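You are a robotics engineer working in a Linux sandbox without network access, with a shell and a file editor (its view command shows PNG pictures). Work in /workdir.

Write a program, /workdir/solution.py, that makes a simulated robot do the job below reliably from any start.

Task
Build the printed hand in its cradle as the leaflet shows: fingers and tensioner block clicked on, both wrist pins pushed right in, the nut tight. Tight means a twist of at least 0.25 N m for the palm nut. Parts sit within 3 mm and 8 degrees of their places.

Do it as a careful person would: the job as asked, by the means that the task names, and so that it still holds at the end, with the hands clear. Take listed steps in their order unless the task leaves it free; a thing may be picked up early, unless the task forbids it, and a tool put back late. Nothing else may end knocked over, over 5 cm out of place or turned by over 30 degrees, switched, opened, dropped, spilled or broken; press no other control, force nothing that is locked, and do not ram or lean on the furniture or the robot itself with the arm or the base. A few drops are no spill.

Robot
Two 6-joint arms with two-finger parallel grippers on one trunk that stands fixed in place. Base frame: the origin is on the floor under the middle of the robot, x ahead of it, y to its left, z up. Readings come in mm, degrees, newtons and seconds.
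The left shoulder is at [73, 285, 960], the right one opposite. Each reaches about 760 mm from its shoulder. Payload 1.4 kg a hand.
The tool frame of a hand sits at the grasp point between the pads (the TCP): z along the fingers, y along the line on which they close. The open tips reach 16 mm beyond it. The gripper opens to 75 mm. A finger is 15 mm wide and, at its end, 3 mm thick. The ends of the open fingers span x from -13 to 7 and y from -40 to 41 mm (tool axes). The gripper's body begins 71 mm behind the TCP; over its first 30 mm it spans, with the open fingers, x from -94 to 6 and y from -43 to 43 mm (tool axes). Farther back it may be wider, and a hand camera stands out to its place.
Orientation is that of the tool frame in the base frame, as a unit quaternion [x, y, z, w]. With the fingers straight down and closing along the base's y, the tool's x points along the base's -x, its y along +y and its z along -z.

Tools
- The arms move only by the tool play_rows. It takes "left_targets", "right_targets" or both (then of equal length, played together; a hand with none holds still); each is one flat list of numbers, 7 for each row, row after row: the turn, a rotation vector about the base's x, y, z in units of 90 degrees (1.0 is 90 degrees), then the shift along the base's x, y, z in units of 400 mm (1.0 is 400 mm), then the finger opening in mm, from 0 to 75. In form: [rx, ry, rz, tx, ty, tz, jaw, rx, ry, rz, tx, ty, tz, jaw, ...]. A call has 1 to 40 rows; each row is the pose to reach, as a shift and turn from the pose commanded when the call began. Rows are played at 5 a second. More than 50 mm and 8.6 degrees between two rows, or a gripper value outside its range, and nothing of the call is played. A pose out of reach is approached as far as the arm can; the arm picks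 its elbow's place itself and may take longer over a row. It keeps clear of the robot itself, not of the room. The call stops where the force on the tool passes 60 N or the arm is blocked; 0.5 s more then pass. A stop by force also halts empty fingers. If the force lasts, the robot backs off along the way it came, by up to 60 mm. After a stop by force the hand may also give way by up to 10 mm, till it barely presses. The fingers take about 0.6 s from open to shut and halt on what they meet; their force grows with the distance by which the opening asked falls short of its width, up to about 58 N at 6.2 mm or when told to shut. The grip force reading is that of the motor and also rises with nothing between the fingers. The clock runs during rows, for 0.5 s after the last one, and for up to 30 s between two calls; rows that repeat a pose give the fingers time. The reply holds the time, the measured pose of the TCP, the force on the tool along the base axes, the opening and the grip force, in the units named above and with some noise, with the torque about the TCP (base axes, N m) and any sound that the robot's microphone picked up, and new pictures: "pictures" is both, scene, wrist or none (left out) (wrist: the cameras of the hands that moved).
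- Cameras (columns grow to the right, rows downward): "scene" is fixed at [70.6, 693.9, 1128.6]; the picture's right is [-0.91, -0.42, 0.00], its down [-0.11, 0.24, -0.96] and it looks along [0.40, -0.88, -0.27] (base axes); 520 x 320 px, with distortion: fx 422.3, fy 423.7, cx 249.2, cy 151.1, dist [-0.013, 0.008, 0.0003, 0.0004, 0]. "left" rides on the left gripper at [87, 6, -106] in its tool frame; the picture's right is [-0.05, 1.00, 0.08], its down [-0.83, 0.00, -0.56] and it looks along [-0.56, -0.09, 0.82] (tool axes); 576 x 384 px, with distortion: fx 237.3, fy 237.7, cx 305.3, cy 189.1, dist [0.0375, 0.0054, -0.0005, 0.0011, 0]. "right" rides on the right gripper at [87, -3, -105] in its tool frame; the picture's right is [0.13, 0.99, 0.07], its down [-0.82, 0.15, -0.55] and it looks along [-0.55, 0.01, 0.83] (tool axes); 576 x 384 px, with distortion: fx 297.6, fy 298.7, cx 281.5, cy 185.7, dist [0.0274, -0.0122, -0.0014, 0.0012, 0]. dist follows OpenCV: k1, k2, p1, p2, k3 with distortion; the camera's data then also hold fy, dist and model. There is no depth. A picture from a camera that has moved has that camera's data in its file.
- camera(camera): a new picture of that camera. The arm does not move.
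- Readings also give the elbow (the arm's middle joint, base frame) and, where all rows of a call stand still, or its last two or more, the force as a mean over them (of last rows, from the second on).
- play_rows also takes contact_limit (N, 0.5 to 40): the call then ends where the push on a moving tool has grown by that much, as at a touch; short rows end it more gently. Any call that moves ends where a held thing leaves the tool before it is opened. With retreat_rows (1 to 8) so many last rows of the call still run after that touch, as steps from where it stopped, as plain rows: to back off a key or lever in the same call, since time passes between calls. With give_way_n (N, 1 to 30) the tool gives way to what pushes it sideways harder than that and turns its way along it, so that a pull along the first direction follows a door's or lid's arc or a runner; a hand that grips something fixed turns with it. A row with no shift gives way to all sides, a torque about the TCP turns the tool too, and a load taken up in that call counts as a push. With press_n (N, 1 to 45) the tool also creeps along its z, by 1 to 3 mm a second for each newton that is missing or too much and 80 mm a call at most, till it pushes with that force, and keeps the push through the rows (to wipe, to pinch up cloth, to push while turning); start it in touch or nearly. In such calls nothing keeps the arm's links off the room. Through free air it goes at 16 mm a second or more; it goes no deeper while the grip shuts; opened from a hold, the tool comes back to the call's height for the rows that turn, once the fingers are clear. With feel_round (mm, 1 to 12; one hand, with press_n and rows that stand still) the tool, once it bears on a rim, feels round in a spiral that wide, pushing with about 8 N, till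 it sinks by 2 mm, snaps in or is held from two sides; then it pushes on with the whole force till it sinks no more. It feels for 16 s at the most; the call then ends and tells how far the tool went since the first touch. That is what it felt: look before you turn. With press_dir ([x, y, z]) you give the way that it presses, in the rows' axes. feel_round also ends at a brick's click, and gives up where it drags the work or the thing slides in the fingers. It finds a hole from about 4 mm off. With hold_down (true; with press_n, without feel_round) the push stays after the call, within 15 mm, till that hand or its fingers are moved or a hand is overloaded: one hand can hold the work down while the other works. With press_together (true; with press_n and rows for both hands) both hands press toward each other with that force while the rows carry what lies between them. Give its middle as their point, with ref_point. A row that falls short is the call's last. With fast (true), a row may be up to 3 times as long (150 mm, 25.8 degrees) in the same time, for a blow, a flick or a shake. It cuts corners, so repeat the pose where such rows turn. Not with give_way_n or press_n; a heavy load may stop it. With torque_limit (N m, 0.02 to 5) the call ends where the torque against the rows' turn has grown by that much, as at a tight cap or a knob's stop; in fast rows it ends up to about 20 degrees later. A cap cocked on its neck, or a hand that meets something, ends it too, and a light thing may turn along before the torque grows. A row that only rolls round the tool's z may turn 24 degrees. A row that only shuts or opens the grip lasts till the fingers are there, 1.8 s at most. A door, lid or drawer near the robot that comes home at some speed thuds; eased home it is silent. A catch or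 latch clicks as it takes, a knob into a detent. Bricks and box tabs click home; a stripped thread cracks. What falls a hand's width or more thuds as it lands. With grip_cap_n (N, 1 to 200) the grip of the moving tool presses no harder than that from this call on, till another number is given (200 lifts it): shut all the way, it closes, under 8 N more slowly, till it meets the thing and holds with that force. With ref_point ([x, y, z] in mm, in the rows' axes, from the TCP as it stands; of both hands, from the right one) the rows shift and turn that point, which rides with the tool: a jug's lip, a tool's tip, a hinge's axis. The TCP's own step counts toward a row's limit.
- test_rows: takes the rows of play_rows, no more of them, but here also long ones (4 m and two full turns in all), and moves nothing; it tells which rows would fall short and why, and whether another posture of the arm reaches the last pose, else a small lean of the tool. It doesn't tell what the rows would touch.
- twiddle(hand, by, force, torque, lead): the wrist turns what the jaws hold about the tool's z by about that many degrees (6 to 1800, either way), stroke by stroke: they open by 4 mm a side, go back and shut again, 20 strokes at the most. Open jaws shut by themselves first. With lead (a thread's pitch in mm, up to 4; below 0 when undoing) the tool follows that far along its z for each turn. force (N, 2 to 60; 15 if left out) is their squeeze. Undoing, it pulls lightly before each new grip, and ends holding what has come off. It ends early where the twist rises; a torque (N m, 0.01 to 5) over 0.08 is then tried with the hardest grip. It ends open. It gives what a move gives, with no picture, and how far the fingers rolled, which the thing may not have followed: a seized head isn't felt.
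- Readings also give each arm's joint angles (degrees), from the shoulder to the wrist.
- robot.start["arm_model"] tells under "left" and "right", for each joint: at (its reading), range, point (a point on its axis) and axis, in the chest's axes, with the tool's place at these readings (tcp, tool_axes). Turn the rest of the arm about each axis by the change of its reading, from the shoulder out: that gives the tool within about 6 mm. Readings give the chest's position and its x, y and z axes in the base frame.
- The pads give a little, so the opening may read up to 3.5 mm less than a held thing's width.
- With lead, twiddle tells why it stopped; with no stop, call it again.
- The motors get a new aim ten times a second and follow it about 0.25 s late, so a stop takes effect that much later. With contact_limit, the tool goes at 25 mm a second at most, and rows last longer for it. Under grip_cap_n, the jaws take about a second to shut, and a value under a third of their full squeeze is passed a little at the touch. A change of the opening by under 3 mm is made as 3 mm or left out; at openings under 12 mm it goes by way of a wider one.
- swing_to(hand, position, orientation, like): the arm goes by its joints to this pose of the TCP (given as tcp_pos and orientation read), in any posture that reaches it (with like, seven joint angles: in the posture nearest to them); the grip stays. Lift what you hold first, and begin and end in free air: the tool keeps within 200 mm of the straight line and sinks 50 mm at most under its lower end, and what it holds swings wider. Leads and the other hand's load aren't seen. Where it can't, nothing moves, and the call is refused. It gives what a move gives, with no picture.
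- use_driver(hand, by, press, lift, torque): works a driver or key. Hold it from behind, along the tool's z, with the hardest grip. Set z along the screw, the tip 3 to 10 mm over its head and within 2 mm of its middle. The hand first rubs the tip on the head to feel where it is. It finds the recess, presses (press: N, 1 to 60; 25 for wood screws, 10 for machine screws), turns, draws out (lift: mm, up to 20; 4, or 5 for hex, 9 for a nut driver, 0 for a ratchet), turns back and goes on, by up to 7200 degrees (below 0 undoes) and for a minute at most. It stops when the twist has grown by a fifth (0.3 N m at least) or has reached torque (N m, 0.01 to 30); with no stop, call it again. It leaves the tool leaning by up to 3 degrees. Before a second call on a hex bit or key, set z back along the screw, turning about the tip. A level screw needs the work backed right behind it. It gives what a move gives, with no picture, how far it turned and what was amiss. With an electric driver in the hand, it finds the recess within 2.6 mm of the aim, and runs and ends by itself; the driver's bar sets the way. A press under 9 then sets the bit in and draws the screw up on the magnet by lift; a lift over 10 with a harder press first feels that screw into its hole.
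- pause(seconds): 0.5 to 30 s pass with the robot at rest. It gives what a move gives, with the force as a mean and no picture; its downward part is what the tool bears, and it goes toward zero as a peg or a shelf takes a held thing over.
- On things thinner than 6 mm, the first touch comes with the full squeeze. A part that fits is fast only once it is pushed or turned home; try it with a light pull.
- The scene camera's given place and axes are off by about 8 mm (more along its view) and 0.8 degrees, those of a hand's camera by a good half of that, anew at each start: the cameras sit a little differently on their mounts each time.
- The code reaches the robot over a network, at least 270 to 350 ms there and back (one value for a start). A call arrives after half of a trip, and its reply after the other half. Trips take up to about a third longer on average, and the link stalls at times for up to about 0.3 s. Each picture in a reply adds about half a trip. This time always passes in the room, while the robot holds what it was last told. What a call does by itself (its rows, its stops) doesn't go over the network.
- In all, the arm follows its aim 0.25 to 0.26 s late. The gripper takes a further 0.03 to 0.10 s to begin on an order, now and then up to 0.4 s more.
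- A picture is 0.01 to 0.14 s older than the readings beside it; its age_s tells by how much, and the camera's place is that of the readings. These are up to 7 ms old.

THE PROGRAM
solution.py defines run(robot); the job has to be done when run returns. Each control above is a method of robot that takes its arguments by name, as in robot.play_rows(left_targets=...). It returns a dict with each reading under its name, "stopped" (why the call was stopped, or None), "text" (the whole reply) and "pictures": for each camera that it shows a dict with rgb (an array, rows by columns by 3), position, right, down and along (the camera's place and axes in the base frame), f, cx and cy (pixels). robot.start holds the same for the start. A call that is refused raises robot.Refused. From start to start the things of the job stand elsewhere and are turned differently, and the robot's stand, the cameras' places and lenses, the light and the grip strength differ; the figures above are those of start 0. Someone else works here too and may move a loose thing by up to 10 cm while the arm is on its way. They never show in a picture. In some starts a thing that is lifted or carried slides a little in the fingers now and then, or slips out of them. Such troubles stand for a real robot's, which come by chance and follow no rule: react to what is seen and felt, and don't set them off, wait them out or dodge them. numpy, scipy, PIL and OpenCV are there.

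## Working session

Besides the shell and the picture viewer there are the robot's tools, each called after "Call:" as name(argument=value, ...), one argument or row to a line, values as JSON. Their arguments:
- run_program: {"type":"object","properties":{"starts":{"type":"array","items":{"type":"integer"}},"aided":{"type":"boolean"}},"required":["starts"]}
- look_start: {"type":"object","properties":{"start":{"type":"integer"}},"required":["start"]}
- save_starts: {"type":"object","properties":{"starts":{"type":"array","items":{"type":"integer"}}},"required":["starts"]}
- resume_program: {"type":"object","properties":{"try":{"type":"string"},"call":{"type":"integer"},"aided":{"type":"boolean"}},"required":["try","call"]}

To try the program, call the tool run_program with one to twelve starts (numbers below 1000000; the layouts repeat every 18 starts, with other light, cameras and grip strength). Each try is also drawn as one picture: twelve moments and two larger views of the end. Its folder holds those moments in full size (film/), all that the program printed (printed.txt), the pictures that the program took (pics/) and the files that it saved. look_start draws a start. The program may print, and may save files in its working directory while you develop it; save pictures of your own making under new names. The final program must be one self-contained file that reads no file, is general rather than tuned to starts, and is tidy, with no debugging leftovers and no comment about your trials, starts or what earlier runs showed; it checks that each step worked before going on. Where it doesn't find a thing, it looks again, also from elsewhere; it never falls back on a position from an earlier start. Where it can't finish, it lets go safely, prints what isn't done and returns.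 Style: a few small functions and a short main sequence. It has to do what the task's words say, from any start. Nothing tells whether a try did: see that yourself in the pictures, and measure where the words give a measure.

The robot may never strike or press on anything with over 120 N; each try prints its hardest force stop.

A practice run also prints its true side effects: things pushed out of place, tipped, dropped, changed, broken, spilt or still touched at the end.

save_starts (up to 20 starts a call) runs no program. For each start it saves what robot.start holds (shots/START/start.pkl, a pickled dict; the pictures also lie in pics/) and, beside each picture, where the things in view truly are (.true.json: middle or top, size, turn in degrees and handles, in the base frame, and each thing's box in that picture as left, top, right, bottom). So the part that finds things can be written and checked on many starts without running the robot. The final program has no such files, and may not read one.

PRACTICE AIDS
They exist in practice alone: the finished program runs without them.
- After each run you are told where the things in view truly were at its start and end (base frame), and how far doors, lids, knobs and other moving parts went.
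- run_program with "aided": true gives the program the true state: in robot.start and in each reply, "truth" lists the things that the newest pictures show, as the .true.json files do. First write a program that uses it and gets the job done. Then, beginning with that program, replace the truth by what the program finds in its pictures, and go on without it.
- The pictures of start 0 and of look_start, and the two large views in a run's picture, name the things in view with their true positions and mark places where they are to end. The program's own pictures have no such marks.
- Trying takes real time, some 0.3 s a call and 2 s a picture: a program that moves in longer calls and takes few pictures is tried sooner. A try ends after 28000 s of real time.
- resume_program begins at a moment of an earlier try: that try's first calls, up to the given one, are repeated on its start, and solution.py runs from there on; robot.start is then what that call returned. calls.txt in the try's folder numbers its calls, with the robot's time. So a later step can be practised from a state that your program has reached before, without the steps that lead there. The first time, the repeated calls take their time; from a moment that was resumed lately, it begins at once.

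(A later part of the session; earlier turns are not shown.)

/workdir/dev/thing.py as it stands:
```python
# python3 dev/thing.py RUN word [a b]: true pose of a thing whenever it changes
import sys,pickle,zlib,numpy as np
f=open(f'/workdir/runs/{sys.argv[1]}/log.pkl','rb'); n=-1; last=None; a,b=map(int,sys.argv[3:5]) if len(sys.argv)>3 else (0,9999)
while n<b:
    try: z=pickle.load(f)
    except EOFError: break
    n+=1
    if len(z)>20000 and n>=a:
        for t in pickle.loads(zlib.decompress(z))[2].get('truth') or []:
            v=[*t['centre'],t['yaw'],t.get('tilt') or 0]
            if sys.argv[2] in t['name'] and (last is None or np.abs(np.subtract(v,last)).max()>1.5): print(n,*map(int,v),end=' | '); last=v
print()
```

```bash
cd /workdir && cat src/40_arm.py; cat /tmp/x1.py
```

```text
# ---------------------------------------------------------------- arms

SET_OFF, UPPER_ARM, FOREARM, WRIST, TOOL = 20.0, 264.0, 252.2, 74.0, np.array([44, 0, 166.3])
LIMITS = np.array([[-140, -85, 13, -86.5, -85, -116], [140, 115, 158, 86.5, 85, 116]])
STIFFNESS = np.array([80, 80, 80, 10, 10, 10]) * np.pi / 180  # N m a degree
FRICTION = np.array([0.26, 0.29, 0.41, 0.33, 0.33, 0.24])  # how far a moving joint without load trails its aim
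TAKE_UP = np.array([0.19, 0.08, 0.16, 0.5, 0.14, 0.12])  # the turn over which its friction changes sides
PAD, FINGERTIP = np.array([[-2, 0, 8], [5.7, 0, 14.2]])
OUT_OF_REACH = 'a pose was out of reach'


def forward(q):
    """The tool's pose, seen from the arm's foot, at joint angles q."""
    lean = np.cumsum(q[1:4])
    wrist = np.array([UPPER_ARM, FOREARM, WRIST]) @ np.exp(1j * np.radians(lean))
    return (at(yaw=q[0]) @ pose((0, lean[2], 0), (SET_OFF + wrist.imag, 0, wrist.real))
            @ pose((q[4], 0, 0)) @ at(yaw=q[5]) @ at(*TOOL))


def inverse(T):
    """Joint angles for one or many tool poses. Out of reach, the elbow is past its limit."""
    x, y, z = np.moveaxis(T[..., :3, 3] - T[..., :3, :3] @ TOOL, -1, 0)
    bearing = np.arctan2(y, x)
    axes = (T[..., 0, :3] + 1j * T[..., 1, :3]) * np.exp(-1j * bearing)[..., None]
    lean = np.arctan2(axes[..., 2].real, T[..., 2, 2])
    reach = z + 1j * (np.hypot(x, y) - SET_OFF) - WRIST * np.exp(1j * lean)
    elbow = np.arccos(np.clip((abs(reach) ** 2 - UPPER_ARM ** 2 - FOREARM ** 2) / (2 * UPPER_ARM * FOREARM), -1, 0.975))
    shoulder = np.angle(reach / (UPPER_ARM + FOREARM * np.exp(1j * elbow)))
    return np.degrees(np.stack([bearing, shoulder, elbow, (lean - shoulder - elbow + np.pi) % (2 * np.pi) - np.pi,
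                                -np.arcsin(axes[..., 2].imag), np.arctan2(axes[..., 0].imag, axes[..., 1].imag)], -1))


def lead(q, force, point, torque=0):
    """How far past q the joints have to aim for a force at a point and a torque about z, all in the tool's frame."""
    steps = np.array([twist(inv(forward(q) @ at(*point)) @ forward(q + step) @ at(*point)) for step in np.degrees(np.eye(6) / 1000)])
    return (steps[:, 3:] @ force + 1000 * np.radians(steps[:, 2]) * torque) / STIFFNESS


def strain(q):
    """A cost that grows as the joints near their limits, and is endless beyond them."""
    room = np.minimum(q - LIMITS[0], LIMITS[1] - q) / (1, 1, 2.5, 1, 1, 1)
    return np.where(room.min(-1) < 2, np.inf, 12 * (ramp(room, 14, 2) ** 2).sum(-1))


def sag(q):
    """How far the joints give under the arm's own weight."""
    upper, fore, hand = np.moveaxis(np.sin(np.radians(np.cumsum(q[..., 1:4], axis=-1))), -1, 0)
    return np.multiply.outer(0.3 * upper + 0.17 * fore, np.eye(6)[1]) + np.multiply.outer(0.45 * hand, np.eye(6)[3])


def camera_pose(data):
    T = at(*data['position'])
    T[:3, :3] = Rotation.from_matrix(np.transpose([data['right'], data['down'], data['along']])).as_matrix()
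    return T


class Trouble(Exception):
    """A step did not work."""


class Arm:
    """One arm. Its poses are true ones: the readings, corrected by what the camera has seen."""

    def __init__(self, robot, side, estimate):
        self.robot, self.side, self.estimate = robot, side, estimate
        self.heard, self.catches = '', 0  # a catch snaps as it takes, and pops as it lets go
        self.foot = Frame(estimate, None, at(60, 300 if side == 'left' else -300, 960), (0.3, 0.5, 0.1, 12, 12, 4))
        self.offsets = estimate.unknowns(0.8, 0.8, 0.8, 3, 3, 3)
        self.q, self.drag, self.bias = np.zeros((3, 6))
        self.note(robot.start)
        self.aim, self.jaw, self.view, self.astray = self.q, 75, None, False
        bracket = inv(self.foot.base @ forward(self.q)) @ camera_pose(robot.start['pictures'][side])
        self.bracket = Frame(estimate, None, bracket, (0.4, 0.4, 0.4, 8, 8, 15))
        home = np.array([0, 20, 75, 85, 0, 0])
        estimate.learn(self.unknowns(), lambda: np.r_[(self.real(home) - self.foot.base @ forward(home))[:3, 3] / 3, 0, 0, 0])

    def note(self, reply):
        T = at(*reply[self.side + '_tcp_pos'])
        T[:3, :3] = Rotation.from_quat(reply[self.side + '_orientation']).as_matrix()
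        q = inverse(inv(self.foot.base) @ T)
        self.q, self.drag, self.opening = q, self.drags([q])[0], reply[self.side + '_opening']
        self.force, self.torque = np.array([reply[self.side + '_ft_force'], reply[self.side + '_wrist_torque']])
        self.posture = list(map(float, reply[self.side + '_joint angles']))
        heard = reply.get('heard', '')
        self.heard, self.catches = self.heard + heard, self.catches + heard.count('snap') - heard.count('pop')
        return reply

    def drags(self, path):
        """How far friction holds each joint back along a path from here."""
        drags = [self.drag]
        for q, turn in zip(path, np.diff([self.q, *path], axis=0)):
            load = sag(q) * np.eye(6)[1]
            full = np.sign(turn) * (FRICTION + 1.55 * load) - 0.5 * load
            drags.append(full + (drags[-1] - full) * np.exp(-abs(turn) / TAKE_UP))
        return np.array(drags[1:])

    def unknowns(self):
        return np.r_[self.foot.own, self.offsets]

    def real(self, q):
        return self.foot.pose() @ forward(q + self.estimate.x[self.offsets] + sag(q))

    def find_camera(self, data):
        """Learns from the fingers in a picture how the camera sits on its bracket."""
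        picture, jaws = Picture(data), Shape(jaw_solids(self.side, self.opening))
        seen = inv(self.bracket.base)
        poses = shifted(seen, around(12, 1), around(12, 1), around(26, 2))
        index = jaws.edges(self.bracket.base[:3, 3], 400)
        seen = poses[picture.agreement(jaws, poses, index, 2).argmax()]
        for _ in range(2):
            seen, _ = picture.fit(jaws, seen, jaws.edges(inv(seen)[:3, 3]), (0.4, 0.4, 0.4, 5, 5, 5))
        self.estimate.learn(self.bracket.own, lambda: twist(self.bracket.pose() @ seen) / 0.2)
        self.estimate.solve()

    def photograph(self):
        self.view = View(self, self.robot.camera(camera=self.side)['pictures'][self.side], self.opening)
        return self.view

    def correction(self):
        return self.view.tool.local() if self.view else np.eye(4)

    def tool(self):
        return self.real(self.q) @ self.correction()

    def joints(self, T):
        q = inverse(inv(self.foot.pose()) @ T @ inv(self.correction()))
        return q - sag(q) - self.estimate.x[self.offsets]

    def strain(self, T):
        """The cost of a pose, which has to be within reach both as it is read and as it truly is."""
        q = self.joints(T)
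        q[..., 2] = np.minimum(q[..., 2], inverse(inv(self.foot.base) @ T)[..., 2])
        return strain(q)

    def play(self, aims, **options):
        """Sends the arm through the given joint angles. Returns why it did not get to the last, if so."""
        start, poses = forward(self.aim), []
        for a, b in itertools.pairwise([self.aim, *aims]):
            step = twist(inv(forward(a)) @ forward(b))
            poses += map(forward, np.linspace(a, b, int(max(norm(step[:3]) / 8.3, norm(step[3:]) / 45)) + 2)[1:])
        rows = [[*twist(T @ inv(start))[:3] / 90, *(T - start)[:3, 3] / 400, self.jaw] for T in poses]
        reply = self.note(self.robot.play_rows(**{self.side + '_targets': np.ravel(rows).tolist()}, **options))
        mishap = reply['stopped'] or any(key.startswith(self.side + ' hand') for key in reply) and OUT_OF_REACH
        self.aim = aims[-1]
        if mishap:
            self.steady()
        return mishap

    def steady(self):
        """Makes the pose that the arm has got to the commanded one, which a call that ends early leaves open."""
        T, self.aim, self.astray = self.foot.base @ forward(self.q), self.q, True
        with contextlib.suppress(self.robot.Refused):
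            self.note(self.robot.swing_to(hand=self.side, position=T[:3, 3].tolist(), like=self.posture,
                                          orientation=Rotation.from_matrix(T[:3, :3]).as_quat().tolist()))
            self.astray = False

    def follow(self, waypoints, pace=32):
        """Moves through free air by way of the given joint angles. Tells whether all were within reach."""
        path = []
        for a, b in itertools.pairwise([self.q, *np.clip(waypoints, *LIMITS)]):
            steps = [twist(inv(A) @ B) for A, B in itertools.pairwise(map(forward, np.linspace(a, b, 6)))]
            count = 5 * max(max(norm(step[:3]) / 7, norm(step[3:]) / pace) for step in steps)
            path += list(np.linspace(a, b, int(count) + 2)[1:])
        for batch in np.array_split(path + self.drags(path) + self.bias, len(path) // 20 + 1):
            mishap = self.play(batch)
            if mishap is OUT_OF_REACH:
                return False
            if mishap:
                raise Trouble(mishap)
        self.bias = 0.65 * self.bias + 0.23 * np.clip(self.aim - self.q - self.drag, -2, 2) * (len(path) < 6)
        return True

    def glide(self, T):
        start = self.tool()
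        step = twist(inv(start) @ T)
        shares = np.linspace(0, 1, int(norm(step[3:]) / 12) + 2)[1:]
        return self.follow([self.joints(start @ untwist(step * share)) for share in shares])

    def rise(self, height):
        self.glide(at(z=height) @ self.tool())
        if self.astray:
            self.steady()

    def settle(self, T, within):
        """Moves to a pose till the tool is within the given distance, or distances along x, y and z."""
        for leeway in (1, 1, 1, 1, 1, 1, 1.3, 1.6, 2, 3):
            if norm((self.tool() - T)[:3, 3] / within) < leeway and near(self.tool(), T, 7, leeway) or not self.glide(T):
                break
        if not near(self.tool(), T, 7, 3):
            raise Trouble('the hand was held up')

    def pushing(self, q, force, point):
        """The lead for a force, which is made to lean outwards where the aim would otherwise turn too far from the hand."""
        q, outward = q + self.estimate.x[self.offsets], at(yaw=q[0])[:3, 0] * norm(force)
        for slant in np.linspace(0, 0.36, 13):
            ahead = lead(q, (force + slant * outward) @ forward(q)[:3, :3], point)
            turn = norm(twist(inv(forward(q)) @ forward(q + ahead))[:3])
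            if turn < 26:
                return ahead
        return ahead * min(1, 29 / turn)

    def press(self, T, force=0, point=PAD, rows=4, way=Z):
        """Moves to a pose where the tool may touch something, and pushes against a way at a point of the tool."""
        q = self.joints(T)
        aim = q + self.drags([q])[0] + self.bias + self.pushing(q, -force * way, point)
        rows = max(rows, min(int(abs(aim - self.aim).max() / 1.5), 16))
        return self.play(np.linspace(self.aim, aim, rows + 1)[1:])

    def creep(self, T, offset):
        """Moves in a straight line from an offset towards a pose, till it is there or bears lightly on something."""
        way = unit(offset)
        for share in np.linspace(1, 0, int(norm(offset) / 4) + 2)[1:]:
            goal = at(*share * offset) @ T
            self.press(goal, rows=1)
            error = (self.tool() - goal)[:3, 3]
            if error @ way > 4:
                break
            self.bias -= 0.3 * (self.joints(at(*error * (1 - way * Z)) @ goal) - self.joints(goal))
        self.press(goal, 4 if error @ way > 4 else 4 * way[2], way=way)

    def snap_in(self, loads, point, axis=0 * Z):
        """Presses down on a point till something snaps, each load a force and a tilt about an axis. Returns how many it took."""
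        T, count, mishap = self.tool(), 0, None
        while count < len(loads) and 'snap' not in self.heard and not mishap:
            (force, tilt), count = loads[count], count + 1
            mishap = self.press(pose(tilt * axis, point) @ at(*-point) @ T, force, moved(inv(T), point))
        self.press(T)
        return count

    def turn(self, poses, torque):
        """Moves through the given poses with a light push along the fingers and a torque about them."""
        path = self.joints(poses)
        return self.play(path + self.drags(path) + self.bias + [lead(q, 5 * Z, (0, 0, 0), torque) for q in path])

    def aloft(self, T):
        """A pose over T from which the arm can swing round, clear of the table's things and of the trunk."""
        spot = (T - self.foot.base)[:2, 3]
        spot = self.foot.base[:2, 3] + unit(spot) * np.clip(norm(spot), 280, 430)
        return at(*spot - T[:2, 3], max(0, 900 - T[2, 3])) @ T

    def travel(self, T):
        start = self.tool()
        waypoints = [T] if near(start, T, 70, 25) else [self.aloft(start), self.aloft(T), T]
        self.follow(self.joints(np.array(waypoints)))

    def park(self):
        rest = self.real(np.array([70 if self.side == 'left' else -70, 16, 80, 82, 0, 0]))
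        if not near(self.tool(), rest, 30, 10):
            self.travel(rest)

    def grip(self, jaw, force=200):
        self.jaw = min(jaw, 75)
        self.play([self.aim] * 3, grip_cap_n=force)


ONLY=('palm','red','purple','bar','cover')
_add3 = Builder.add; _bridge = Builder.bridge
def _knock(b, p):
    if p.name == 'tendon bar':
        palm = b.parts[0]; palm.mounted = False; b.fetch(palm); r = np.random.default_rng(LOG.n)
        T = b.seat(palm) @ at(r.uniform(10, 18), r.uniform(-8, 8), 8, r.uniform(-7, 7)) @ inv(palm.frame.local())
        b.arm.glide(at(z=10) @ T); b.arm.press(T); b.count_in(palm); b.let_go(30); print('KNOCKED')
    _add3(b, p)
Builder.add = _knock
Builder.bridge = lambda b, p, loads, span=77: _bridge(b, p, loads, {77: 0, 58: 77, 0: 58}[span] if p.name == 'red tip' and loads is LOADS else span)
```

```bash
cd /workdir && cat src/50_world.py; cat dev/harness.py | head -120
```

```text
# ---------------------------------------------------------------- what has been seen

HUES = {'purple': (265, 35), 'red': (357, 16), 'orange': (21, 14), 'yellow': (47, 16), 'green': (125, 55),
        'blue': (222, 25), 'pink': (335, 20), 'brass': (43, 18)}
WARM, ANY_WARM = ('red', 'orange', 'yellow'), (20, 40)
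# How far a pose may be off: turns about x, y and z, then shifts.
ON_TABLE, ON_CRADLE = (0.5, 0.5, 30, 50, 50, 0.3), (6, 6, 30, 50, 50, 1.5)
IN_PLACE, ON_STUD = (0.4, 0.4, 1.5, 1.5, 1, 0.4), (0.3, 0.3, 30, 0.3, 0.3, 3)
GRIPPED, SLIPPED = (2, 3, 2, 1, 0.7, 1), (3, 15, 3, 6, 1, 6)
FIRM, LOOSE = (4, 4, 5, 5, 5, 5), (6, 6, 10, 20, 20, 20)


class Estimate:
    """Robust least squares over everything seen so far."""

    def __init__(self):
        self.x, self.spread, self.facts = np.zeros(0), np.zeros(0), []

    def unknowns(self, *spread):
        self.x, self.spread = np.r_[self.x, np.zeros(len(spread))], np.r_[self.spread, spread]
        return np.arange(len(self.x))[-len(spread):]

    def learn(self, index, misfit):
        """Notes that misfit(), six numbers that depend on the given unknowns, should vanish."""
        now, slopes = misfit(), np.zeros((6, len(index)))
        for column, i in enumerate(index):
            self.x[i] += 0.01
            slopes[:, column] = (misfit() - now) / 0.01
            self.x[i] -= 0.01
        self.facts.append((slopes.ravel(), np.tile(index, 6), [len(index)] * 6, now - slopes @ self.x[index]))

    def solve(self):
        slopes, columns, counts, base = map(np.concatenate, zip(*self.facts))
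        slopes = sparse.csr_matrix((slopes, columns, np.r_[0, np.cumsum(counts)]), (len(base), len(self.x)))
        for tolerance in (1000, 100, 20, 20):
            misfit = ((base + slopes @ self.x).reshape(-1, 6) ** 2).sum(1)
            weighted = slopes.T @ sparse.diags(np.repeat(1 / (1 + misfit / tolerance), 6))
            self.x = spsolve((weighted @ slopes + sparse.diags(self.spread ** -2)).tocsc(), -weighted @ base)


class Frame:
    """A pose that hangs on another one, with six unknown corrections about a pivot."""

    def __init__(self, estimate, parent, base, spread, pivot=None):
        self.estimate, self.parent, self.base, self.own = estimate, parent, base, estimate.unknowns(*spread)
        self.pivot = base if pivot is None else at(*pivot)
        self.beyond = inv(self.pivot) @ base

    def unknowns(self):
        return np.r_[self.parent.unknowns(), self.own] if self.parent else self.own

    def local(self):
        return self.pivot @ untwist(self.estimate.x[self.own]) @ self.beyond

    def pose(self):
        return self.parent.pose() @ self.local() if self.parent else self.local()


class Posture:
    """Where an arm's tool truly is at given joint readings."""

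    def __init__(self, arm, q):
        self.unknowns, self.pose = arm.unknowns, functools.partial(arm.real, q)


class Hand:
    """An arm's tool as it stood for its latest picture: what a held thing hangs on."""

    def __init__(self, arm):
        self.arm = arm

    def unknowns(self):
        return self.arm.view.tool.unknowns()

    def pose(self):
        return self.arm.view.tool.pose()


class View(Picture):
    """A picture of a hand camera, with the gripper blanked out and its grey used to balance the colours."""

    def __init__(self, arm, data, opening):
        super().__init__(data)
        self.arm = arm
        q = inverse(inv(arm.foot.base) @ camera_pose(data) @ inv(arm.bracket.base))
        self.stretch = ramp(q[2], 55, 20) ** 2  # the readings are least true with the elbow nearly straight
        self.tool = Frame(arm.estimate, Posture(arm, q), np.eye(4), np.repeat([0.15 + self.stretch / 3, 0.6 + 6 * self.stretch], 3))
        gripper = np.zeros(self.free.shape, np.uint8)
        for corners, _ in jaw_solids(arm.side, opening) + [(box(-94, 2, -48, 48, -110, -70), 'own')]:
            cv2.fillConvexPoly(gripper, cv2.convexHull(np.int32(self.pixels(moved(inv(arm.bracket.pose()), corners)))), 1)
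        self.free &= cv2.dilate(gripper, np.ones((7, 7))) == 0
        grey = np.median(unit(self.rgb[gripper > 0] + 2.0), axis=0)
        hsv = cv2.cvtColor(cv2.GaussianBlur(np.float32(self.rgb / grey), (0, 0), 0.8), cv2.COLOR_RGB2HSV)
        self.hsv = np.float16(hsv / (1, 1, np.median(hsv[self.free, 2])))

    def camera(self):
        return self.tool.pose() @ self.arm.bracket.pose()

    def likeness(self, tint, pixels):
        """How much the given pixels look like a tint, from 0 to 1. A tint is a shade's name, or a hue and its spread."""
        hue, saturation, value = np.moveaxis(np.float32(self.read(self.hsv, pixels)), -1, 0)
        if tint == 'black':
            return ramp(value, 1.0, 0.4) * ramp(saturation * value, 0.3, 0.1)
        if tint == 'white':
            return ramp(value, 0.5, 1.2) * ramp(saturation, 0.35, 0.08)
        if tint == 'grey':
            return ramp(saturation, 0.35, 0.15)
        middle, width = tint
        return np.exp(-(((hue - middle + 180) % 360 - 180) / width) ** 2) * ramp(saturation, 0.1, 0.8 if 12 < middle < 70 else 0.6)


class Thing:
    def __init__(self, name, colour, solids, spacing=1.2):
        self.name, self.colour, self.shape, self.frame = name, colour, Shape(solids, spacing), None
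        self.rests, self.large = [self.touching(at())], self.shape.radius > 60
        self.least_score = {'white': 0.38, 'black': 0.3, 'brass': 0.27}.get(colour, 0.19)
        self.tint, self.hues = HUES.get(colour, colour), []
        self.blanks = []  # the spots where a close look did not find it

    def touching(self, T):
        """A pose like T in which the thing just touches the ground."""
        return at(z=-moved(T, self.shape.corners)[:, 2].min()) @ T

    def unknowns(self):
        return self.frame.unknowns()

    def pose(self):
        return self.frame.pose()


def nearest_rest(rests, T):
    return max(rests, key=lambda rest: rest[2, :3] @ T[2, :3])


class Sighting:
    """A thing fitted into one view. Its pose is the camera's view of it, in the kit's units."""

    def __init__(self, view, thing, guess, index, spread=LOOSE):
        self.view, self.thing, shape = view, thing, thing.shape
        self.pose, self.firmness = view.fit(shape, guess, index, spread)
        self.edges = view.agreement(shape, [self.pose], index, 0.3)[0]
        pixels = view.pixels(moved(self.pose, shape.skin))
        shown = view.shows(pixels) & ~shape.hides(inv(self.pose)[:3, 3], shape.skin)
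        own, black = (pixels[shown & (shape.skin_paints == paint)] for paint in ('own', 'black'))
        matches = view.likeness(thing.tint, own), view.likeness('black', black)
        self.hues = (np.float32(view.read(view.hsv, own)[:, 0]) + 180) % 360 - 180
        self.colours = min([match.mean() for match in matches if len(match) > 4], default=0)
        self.score = self.edges * np.sqrt(self.colours)


class World:
    def __init__(self, things):
        self.estimate, self.things = Estimate(), things
        self.table = Frame(self.estimate, None, at(400, 0, 742), (0.01, 0.01, 0.01, 0.01, 0.01, 12))
        self.size = self.estimate.unknowns(6)

    @property
    def scale(self):
        return 0.95 + self.estimate.x[self.size[0]] / 100

    @property
    def level(self):
        return self.table.pose()[2, 3]

    def rescaled(self, T, power=1):
        T = np.array(T)
        T[..., :3, 3] *= self.scale ** power
        return T

    def seen_from(self, view, T):
        return self.rescaled(inv(view.camera()) @ T, -1)

    def floor(self, spot):
        """The height of what a thing would lie on at a spot: the table or the cradle."""
        cradle, column = self.things[0], np.array([(*spot[:2], self.level + height) for height in range(20)])
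        if not cradle.frame:
            return self.level
        inside = cradle.shape.depths(moved(inv(cradle.pose()), column) / self.scale).min(1) < 0.5
        return column[inside, 2].max(initial=self.level)

    def middle(self, thing):
        return moved(thing.pose(), thing.shape.middle * self.scale)

    def distances(self, points, part=None, part_pose=None):
        """How far points are from the known things, up to 15 mm. A part may be taken to lie at another pose."""
        distances = np.full(len(points), 15.0)
        for thing in self.things:
            if thing.frame:
                inside = moved(inv(part_pose if thing is part else thing.pose()), points) / self.scale
                close = norm(inside - thing.shape.middle, axis=1) < thing.shape.radius + 15
                if close.any():
                    distances[close] = np.minimum(distances[close], thing.shape.depths(inside[close]).min(1))
        return distances

    def hidden(self, view, points, skip=None, margin=-0.3):
        """Which points lie behind a thing whose place is known."""
        hidden, eye = np.zeros(len(points), bool), view.camera()[:3, 3]
        rays = unit(points - eye)
        for thing in self.things:
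            if thing.frame and thing is not skip:
                close = ~hidden & (norm(np.cross(rays, self.middle(thing) - eye), axis=1) < thing.shape.radius + 5)
                if close.any():
                    inward = inv(thing.pose())
                    hidden[close] = thing.shape.hides(moved(inward, eye) / self.scale,
                                                     moved(inward, points[close]) / self.scale, margin)
        return hidden

    def open_edges(self, view, thing, seen):
        """The edge points of a thing that a view shows, and their share of those that face it."""
        index = thing.shape.edges(inv(seen)[:3, 3])
        points = moved(seen, thing.shape.points[index])
        shown = view.shows(view.pixels(points)) & (points[:, 2] > 20)
        shown[shown] = ~self.hidden(view, moved(view.camera(), points[shown] * self.scale), thing)
        return index[shown], shown.sum() / max(len(index), 1)

    def accept(self, sighting):
        view, frame = sighting.view, sighting.thing.frame
        ray = sighting.pose[:3, :3].T @ moved(sighting.pose, sighting.thing.shape.middle)
        doubt = inv(sighting.firmness + np.eye(6) * 1e-4) + np.diag([12 / sighting.thing.shape.radius] * 3 + [0.25] * 3) ** 2
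        doubt[3:, 3:] += np.outer(ray, ray) * (0.6 / sighting.thing.shape.radius) ** 2
        weight = np.linalg.cholesky(inv(doubt)).T
        index = np.unique(np.r_[view.tool.unknowns(), view.arm.bracket.own, frame.unknowns(), self.size])
        self.estimate.learn(index, lambda: weight @ twist(inv(sighting.pose) @ self.seen_from(view, frame.pose())))

    def put(self, thing, T, parent, spread, pivot=None):
        """Hangs a thing on a parent at about pose T. The spread is meant along the parent's axes."""
        local = inv(parent.pose()) @ T
        thing.frame = Frame(self.estimate, parent, local, spread, local[:3, 3] if pivot is None else pivot)

    def track(self, view, thing, doubt=3, least=0.35, spread=LOOSE):
        """The thing as a view shows it within doubt of where it is expected; None if too little of it is in sight."""
        seen = self.seen_from(view, thing.pose())
        middle = moved(seen, thing.shape.middle)
        if middle[2] < 0.45 * norm(middle) - thing.shape.radius or norm(middle) > 400 + 3 * thing.shape.radius:
            return None
        index, share = self.open_edges(view, thing, seen)
        if share >= least:
            steps = around(doubt, max(norm(middle) / 220, doubt / 20))
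            poses = shifted(seen, steps, steps, around(1.5 * doubt * thing.large, 3))
            seen = poses[view.agreement(thing.shape, poses, index[::len(index) // 200 + 1], 1.2).argmax()]
            index, share = self.open_edges(view, thing, seen)
        return Sighting(view, thing, seen, index, spread) if share >= least else None

    def spots(self, views, thing, centre, reach):
        """Places on the table where the views show a patch of a thing's colour, the clearest first."""
        x, y = np.meshgrid(around(reach[0], 3), around(reach[1], 3))
        points = moved(centre, np.dstack([x, y, 0 * x]))
        points[..., 2] = self.level + 0.6 * np.ptp(thing.shape.corners[:, 2])
        window = np.ones((int(thing.shape.radius / 3) * 2 + 3,) * 2)
        total, weights = np.zeros(x.shape), np.full(x.shape, 0.1)
        for view in views:
            seen = moved(inv(view.camera()), points)
            pixels, distance = view.pixels(seen), norm(seen, axis=2)
            shown = view.shows(pixels) & (seen[..., 2] > 20) & (distance < 500 + 2 * thing.shape.radius)
            like = np.ones(x.shape, np.float32)
            like[shown] = view.likeness(thing.tint, pixels[shown])
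            weight = shown * (300 / distance) ** 2
            total += weight * cv2.morphologyEx(like, cv2.MORPH_TOPHAT, window)
            weights += weight
        like = np.subtract(*[cv2.GaussianBlur(total / weights, (0, 0), thing.shape.radius / k) for k in (10, 3)])
        peaks = (like == cv2.dilate(like, window)) & (like > 0.03)
        return [spot for spot in points[peaks][np.argsort(-like[peaks])] if all(norm(spot - blank) > 25 for blank in thing.blanks)]

    def witnesses(self, views, thing, spot):
        """The views that show a spot and what lies around it, the nearest first."""
        ring = spot + prism(np.vstack([circle(0, 0, k * thing.shape.radius, 6) for k in (0.3, 0.7)]), 0, 0)
        shares = [(view.shows(view.pixels(moved(inv(view.camera()), ring))) & ~self.hidden(view, ring, thing, 1)).mean()
                  for view in views]
        ranked = [(norm(view.camera()[:3, 3] - spot) / share ** 2, view) for view, share in zip(views, shares) if share > 0.7]
        return [view for distance, view in sorted(ranked, key=lambda pair: pair[0]) if distance < 550 + 3 * thing.shape.radius]

    def examine(self, view, thing, spot, rests):
        """The best sighting of a thing that lies near a spot."""
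        shape, floor, sightings = thing.shape, self.floor(spot), []
        steps = around(4 + shape.radius / 4, max(norm(spot - view.camera()[:3, 3]) / 160, shape.radius / 20))
        for rest in rests:
            lying, scores, guesses = self.rescaled(at(*-moved(rest, shape.middle)[:2]) @ rest), [], []
            for yaw in range(0, 360, 10):
                poses = self.seen_from(view, shifted(at(*spot[:2], floor, yaw) @ lying, steps, steps))
                agreement = view.agreement(shape, poses, shape.edges(inv(poses[len(poses) // 2])[:3, 3], 200), 1.2)
                scores.append(agreement.max())
                guesses.append(poses[agreement.argmax()])
            peaks = scores * (scores >= np.maximum(np.roll(scores, 1), np.roll(scores, -1)))
            sightings += [Sighting(view, thing, guesses[i], shape.edges(inv(guesses[i])[:3, 3], 600))
                          for i in np.argsort(-peaks)[:3]]
        best = max(sightings, key=lambda sighting: sighting.score)
        return min((sighting for sighting in sightings if sighting is best or sighting.score > 0.7 * best.score),
                   key=lambda sighting: view.unexplained(shape, sighting.pose, moved(best.pose, shape.middle)))

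    def apart(self, view, thing):
        """How clear of other black the table is round a black thing, which a corner of anything dark resembles."""
        ring = prism(circle(*self.middle(thing)[:2], 1.8 * thing.shape.radius), self.level, self.level)
        pixels = view.pixels(moved(inv(view.camera()), ring))
        dark = view.likeness('black', pixels) * view.shows(pixels) * ~self.hidden(view, ring)
        return 1 - dark.mean() * (thing.colour == 'black')

    def vacant(self, thing):
        """Tells whether a thing's place isn't taken by another one."""
        others = [other for other in self.things[1:] if other.frame and other is not thing]
        return all(norm(self.middle(other) - self.middle(thing)) > 10 for other in others)

    def find(self, thing, views, centre, reach):
        """Looks for a thing within reach (x, y) of a pose on the table. Returns how clearly it was seen, if at all."""
        best, tried, rests = (thing.least_score, None, []), 0, thing.rests if thing.touched else thing.rests[:1]
        for spot in self.spots(views, thing, centre, reach)[:80]:
            witnesses = self.witnesses(views, thing, spot)[:4] if tried < 8 else []
            tried += bool(witnesses)
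            for view in witnesses[:2]:
                self.put(thing, self.grounded(self.examine(view, thing, spot, rests), rests), self.table, ON_TABLE)
                sightings = list(filter(None, (self.track(view, thing, 4, 0.6, FIRM) for view in witnesses)))
                score = sum(sighting.score * self.apart(sighting.view, thing) for sighting in sightings) / (len(sightings) + 0.2)
                if score > best[0] and self.vacant(thing):
                    best = score, thing.frame, sightings
        score, thing.frame, sightings = best
        thing.hues = [hue for sighting in sightings for hue in sighting.hues]
        for sighting in sightings:
            self.accept(sighting)
        self.estimate.solve()
        return score if sightings else 0

    def lying(self, thing, T, rests):
        """The pose in which a thing comes to lie when it is let go at pose T."""
        rest, middle = self.rescaled(nearest_rest(rests, T)), thing.shape.middle * self.scale
        spot = moved(T, middle)
        return at(*spot[:2], self.floor(spot), yaw_of(T @ inv(rest))) @ at(*-moved(rest, middle)[:2]) @ rest

    def grounded(self, sighting, rests):
        """The lying pose that looks most like a sighting."""
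        camera, thing = sighting.view.camera(), sighting.thing
        T, middle = camera @ self.rescaled(sighting.pose), thing.shape.middle * self.scale
        ray, drop = moved(T, middle) - camera[:3, 3], moved(self.lying(thing, T, rests) - T, middle)[2]
        return self.lying(thing, at(*ray * drop / ray[2]) @ T, rests)

    def calibrate(self, views, things):
        """Learns the arms' errors, the table's height and the kit's size from parts that several views show."""
        sightings, known = [], len(self.estimate.facts)
        for thing in things:
            found = [self.examine(view, thing, spot, thing.rests[:1]) for view in views
                     for spot in self.spots([view], thing, at(450, -100), (330, 800))[:2] if self.witnesses([view], thing, spot)]
            best = max(found, key=lambda sighting: sighting.score, default=None)
            if best and best.score > 0.25:
                self.put(thing, self.grounded(best, thing.rests[:1]), self.table, ON_TABLE)
                sightings += [sighting for sighting in found if sighting.score > 0.6 * best.score
                              and near(self.grounded(sighting, thing.rests[:1]), thing.pose(), 80, 20)]
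        for _ in range(3):
            del self.estimate.facts[known:]
            for sighting in sightings:
                self.accept(sighting)
            self.estimate.solve()

    def find_fixture(self, thing, views, centre, reach, exact=True):
        """Finds a large thing by its outline, within reach (x, y, turn) of a pose on the table."""
        for step, blur in ((8, 4), (2, 1.2)):
            poses = np.vstack([shifted(centre @ at(yaw=yaw), around(reach[0], step), around(reach[1], step))
                               for yaw in around(reach[2], step / 2)])
            scores = 0
            for view in views:
                seen = self.seen_from(view, poses @ self.rescaled(thing.rests[0]))
                index = thing.shape.edges(inv(seen[len(seen) // 2])[:3, 3], 150)
                scores += view.agreement(thing.shape, seen, index, blur)
            centre, reach = poses[scores.argmax()], (12, 12, 6)
        self.put(thing, centre @ self.rescaled(thing.rests[0]), self.table, (0.1, 0.1, 10, 30, 30, 1))
        sightings = [sighting for view in views if (sighting := self.track(view, thing, 3, 0.25)) and sighting.edges > 0.2]
        for sighting in sightings if exact else []:
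            self.accept(sighting)
        self.estimate.solve()
        return len(sightings) > 1




# ================= development harness
import pickle, sys, time, traceback, zlib
np.set_printoptions(suppress=True, precision=1, linewidth=200)
_run = run; ONLY = None
def _f(v, p=1): return '[' + ' '.join('%.*f' % (p, x) for x in v) + ']'
class Enough(BaseException): pass
class Logged:
    def __init__(s, robot):
        s.r, s.start, s.Refused, s.n, s.truth = robot, robot.start, robot.Refused, 0, None
        s.f = None if getattr(robot, 'replay', 0) == 1 else open('log.pkl', 'wb'); s.put('start', {}, robot.start)
    def put(s, name, kw, r):
        if s.f: pickle.dump(zlib.compress(pickle.dumps((name, kw, r)), 1), s.f); s.f.flush()
    def __getattr__(s, name):
        def call(**kw):
            if s.n > (900 if ONLY else 2300) or time.time() - T0 > 6600: raise Enough()
            r = getattr(s.r, name)(**kw); s.n += 1; s.put(name, kw, r); s.last = r
            if r.get('truth') and r.get('pictures'): s.truth = r['truth']
            extra = [l for l in r['text'].split('\n') if not l.startswith(('t:', 'left_', 'right_', 'chest', 'left joints', 'right joints', 'picture', 'truth', 'stops so'))] if name != 'camera' else []
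            o = {k: v for k, v in kw.items() if 'targets' not in k and k != 'press_dir'}
            if extra:
                h = kw.get('hand') or ('left' if 'left_targets' in kw else 'right')
                print(f'    #{s.n} {name} F={r.get(h + "_ft_force")} w={r.get(h + "_opening")}', ' | '.join(extra)[:300])
            return r
        return call
def _wrap(owner, name, after):
    f = getattr(owner, name) if owner else globals()[name]
    def g(*a, **k):
        out = f(*a, **k); after(out, *a); return out
    setattr(owner, name, g) if owner else globals().__setitem__(name, g)
def _truth(w, p):
    if not LOG.truth or not p.frame: return ''
    m = w.middle(p); t = min(LOG.truth, key=lambda t: norm(np.array(t['centre']) - m) + 30 * (p.name.split()[-1] not in t['name']))
    return f"| true {_f(np.array(t['centre']) - m)} {t['yaw']:.0f} {t.get('tilt')}" if p.name.split()[-1] in t['name'] else ''
def _pose(T): return _f(np.r_[T[:3, 3], yaw_of(T), np.degrees(np.arccos(np.clip(T[2, 2], -1, 1)))], 0)
def _plan(out, w, arms, p, c):
    g, relay = out
    print(f'#{LOG.n} t={time.process_time():.0f} PLAN {p.name} at', _pose(p.pose()), *([g.arm.side, 'cost %.0f w %.0f' % (g.cost, g.width), 'lean %.0f' % np.degrees(np.arcsin(-(p.pose() @ g.hold)[2, 0])), 'slack' + _f(g.slack, 0) if any(g.slack) else ''] if g else ['NONE']), '' if relay is None else f'relay {_pose(relay)}')
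_wrap(None, 'plan', _plan)
_wrap(World, 'find', lambda out, w, t, views, *a: setattr(t, 'score', out) or len(views) < 18 and print(f'  #{LOG.n} find {t.name} {len(views)}v {t.score:.2f}', _pose(t.pose()) if out else 'NOT FOUND', _truth(w, t)))
def _track(out, w, v, t, *a):
    t.seen = out
    if out:
        a, b = moved(out.pose, t.shape.middle), moved(w.seen_from(v, t.pose()), t.shape.middle)
        t.news = 'e=%.2f c=%.2f lat %.1f ray %.1f rot %.1f' % (out.edges, out.colours, norm(np.cross(a, unit(b))), norm(a) - norm(b), norm(twist(inv(out.pose) @ w.seen_from(v, t.pose()))[:3]))
    else: t.news = 'unseen'
_wrap(World, 'track', _track)
_wrap(Builder, 'confirm', lambda out, b, p: print(f'  #{LOG.n} confirm {out} {p.news}', _truth(b.world, p)))
_wrap(Builder, 'inspect_hold', lambda out, b, p, *a: print(f'  #{LOG.n} hold w={b.arm.opening} {p.news}', _f(twist(p.frame.local() @ b.grasp.hold)), _truth(b.world, p)))
def _off(b, p): return _f(twist(inv(b.seat(p)) @ p.pose()))
_wrap(Builder, 'lower', lambda out, b, p, *a: print(f'  #{LOG.n} LOWER {p.name}', _off(b, p), 'base', _off(b, p.base) if p.base is not b.cradle else ''))
_wrap(Builder, 'mount', lambda out, b, p, *a: print(f'  #{LOG.n} RESULT {p.name} {p.news}', _off(b, p), _truth(b.world, p)))
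_wrap(Builder, 'fasten', lambda out, b, p: print(f'  #{LOG.n} FAST {p.name} True real={time.time() - T0:.0f}'))
_wrap(None, 'plan_bridge', lambda out, *a: print(f'  #{LOG.n} BRIDGE', out[0].side, '[%.0f]' % out[2], _f(out[0].joints(out[1]), 0)))
_wrap(Builder, 'wind', lambda out, b, c, w: print(f'  #{LOG.n} WIND {-1 if out is None else out:.2f} z={b.parts[13].places[0][2, 3]:.1f}', *TQ) or TQ.clear()); TQ = []
_wrap(Arm, 'turn', lambda out, arm, poses, *a: TQ.append('%d:%.0f/%.0f' % (len(poses), 100 * arm.torque[2], norm((arm.tool() - poses[-1])[:3, 3]))))
def _press(out, arm, T, force=0, *a):
    if force > 4.5: print(f'      #{LOG.n} press {force:.0f}', _f(arm.force, 0), _f(arm.torque, 2), _f(twist(inv(np.reshape(T, (-1, 4, 4))[0]) @ arm.tool())), arm.heard.upper())
_wrap(Arm, 'press', _press)
T0 = time.time()
_add = Builder.add
def _add2(b, p):
    if p.base is not b.cradle and not p.base.mounted or ONLY and not any(word in p.name for word in ONLY): return
    try: return _add(b, p)
    except Trouble: print('NOT DONE', p.name)
    except Exception: traceback.print_exc(file=sys.stdout); raise Enough()
    if b.grasp: b.recover(p)
_dh = Builder.drive_home
Builder.drive_home = lambda b, pins: all(p.mounted for p in pins) and _dh(b, pins)
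_wrap(Builder, 'gauge', lambda out, b, v, p: print(f'  #{LOG.n} GAUGE {p.name} {out:.1f} e={p.score:.2f}', 'cuff', _off(b, p.base), _truth(b.world, p)))
_wrap(Builder, 'tap', lambda out, b, p, *a: print(f'  #{LOG.n} TAP {p.name}'))
_wrap(Builder, 'bridge', lambda out, b, p, loads, *a: print(f'  #{LOG.n} BRIDGED {p.name} {out}/{len(loads)} {b.arm.heard}'))
_wrap(Builder, 'sort_by_hue', lambda out, b, k: print('HUES', k, *['%s %.0f>%.0f' % (p.colour, np.median(p.hues), p.tint[0]) for p in b.parts if k in p.name and p.frame]))
_wrap(None, 'plan_lift', lambda out, *a: any(out) and print(f'  #{LOG.n} SHIFT', _f(out, 0)))
Builder.add = _add2
_wrap(Builder, 'take_stock', lambda out, b: print('STOCK scale %.3f level %.1f' % (b.world.scale, b.world.level), _pose(b.cradle.pose()), _pose(b.world.things[-1].pose()), ' '.join('%.2f' % p.score if p.frame else 'NO:' + p.name for p in b.parts)))
_wrap(Builder, '__init__', lambda out, b, *a: globals().__setitem__('B', b))
def run(robot):
    global LOG
    LOG = Logged(robot); out = sys.stdout
    if LOG.f: sys.stdout = open('log.txt', 'w', buffering=1)
    try: _run(LOG)
    except Enough: print('ENOUGH Error')
    except Exception: traceback.print_exc(file=sys.stdout)
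    finally: sys.stdout = out
```

```bash
cd /workdir && ls runs | grep ^041; cat /tmp/tr.py; for s in 126 128; do echo == $s; grep -n "KNOCKED" runs/041_start$s/log.txt; python3 dev/thing.py 041_start$s "printed palm" | tail -25; done
```

```text
041_start126
041_start128
041_start129
041_start138
041_start144
041_start156
import sys,pickle,zlib,numpy as np
f=open(f'/workdir/runs/{sys.argv[1]}/log.pkl','rb'); a,b=map(int,sys.argv[2:4]); words=sys.argv[4:]
for n in range(b+1):
    z=pickle.load(f)
    if n<a: continue
    name,kw,r=pickle.loads(zlib.decompress(z))
    if name=='camera': print(n,[(t['name'][-9:],*map(int,t['centre']),int(t['yaw']),t.get('tilt')) for t in r['truth'] if any(w in t['name'] for w in words)])
    else:
        h=kw.get('hand') or ('left' if 'left_targets' in kw else 'right'); print(n,h[0],r[h+'_tcp_pos'],r[h+'_ft_force'],r[h+'_opening'],r.get('heard',''))
== 126
141:KNOCKED
0 301 -70 761 -76 0 | 59 300 -72 819 -77 0 | 61 487 -256 837 -84 0 | 63 487 -255 797 -83 0 | 75 487 -256 782 -84 0 | 102 488 -255 787 -83 5 | 109 486 -256 782 -83 0 | 385 482 -256 833 -83 1 | 391 497 -257 788 -88 3 | 407 495 -257 788 -89 3 | 444 499 -255 788 -89 2 | 446 497 -257 788 -89 3 | 455 503 -255 787 -89 5 | 461 501 -259 787 -94 5 | 467 506 -259 787 -94 5 | 471 501 -261 787 -97 5 | 477 505 -260 787 -96 5 | 482 500 -262 787 -98 4 | 494 506 -262 787 -97 4 | 498 502 -262 787 -98 5 | 505 505 -260 788 -96 6 | 510 503 -260 787 -97 5 | 551 509 -259 786 -96 4 | 584 511 -262 782 -94 0 | 597 513 -261 782 -94 0 | 630 516 -262 782 -94 0 | 643 510 -263 782 -96 0 | 809 512 -263 782 -96 0 | 819 514 -263 782 -95 0 | 838 517 -262 782 -95 0 | 850 520 -262 782 -94 0 | 864 525 -262 782 -93 0 | 900 527 -263 782 -92 0 | 
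== 128
173:KNOCKED
0 276 -181 764 53 0 | 66 275 -182 824 53 0 | 69 367 -341 834 -93 1 | 73 368 -343 798 -94 1 | 79 366 -342 783 -94 0 | 129 367 -342 786 -93 4 | 136 366 -342 783 -93 0 | 692 375 -343 843 -93 0 | 698 381 -349 788 -98 3 | 740 379 -349 788 -98 3 | 779 390 -351 848 -98 3 | 781 372 -344 837 -94 0 | 791 370 -341 800 -93 0 | 805 369 -342 790 -93 0 | 807 371 -342 795 -94 1 | 817 370 -342 799 -94 0 | 831 370 -342 790 -93 0 | 833 373 -342 796 -93 0 | 843 369 -342 801 -94 0 | 858 371 -341 790 -94 0 | 860 373 -341 796 -93 0 | 863 367 -341 799 -93 0 | 876 370 -344 790 -94 0 | 878 373 -344 797 -94 0 | 883 369 -342 797 -94 0 | 897 371 -341 790 -93 0 | 899 374 -341 796 -93 0 | 
```

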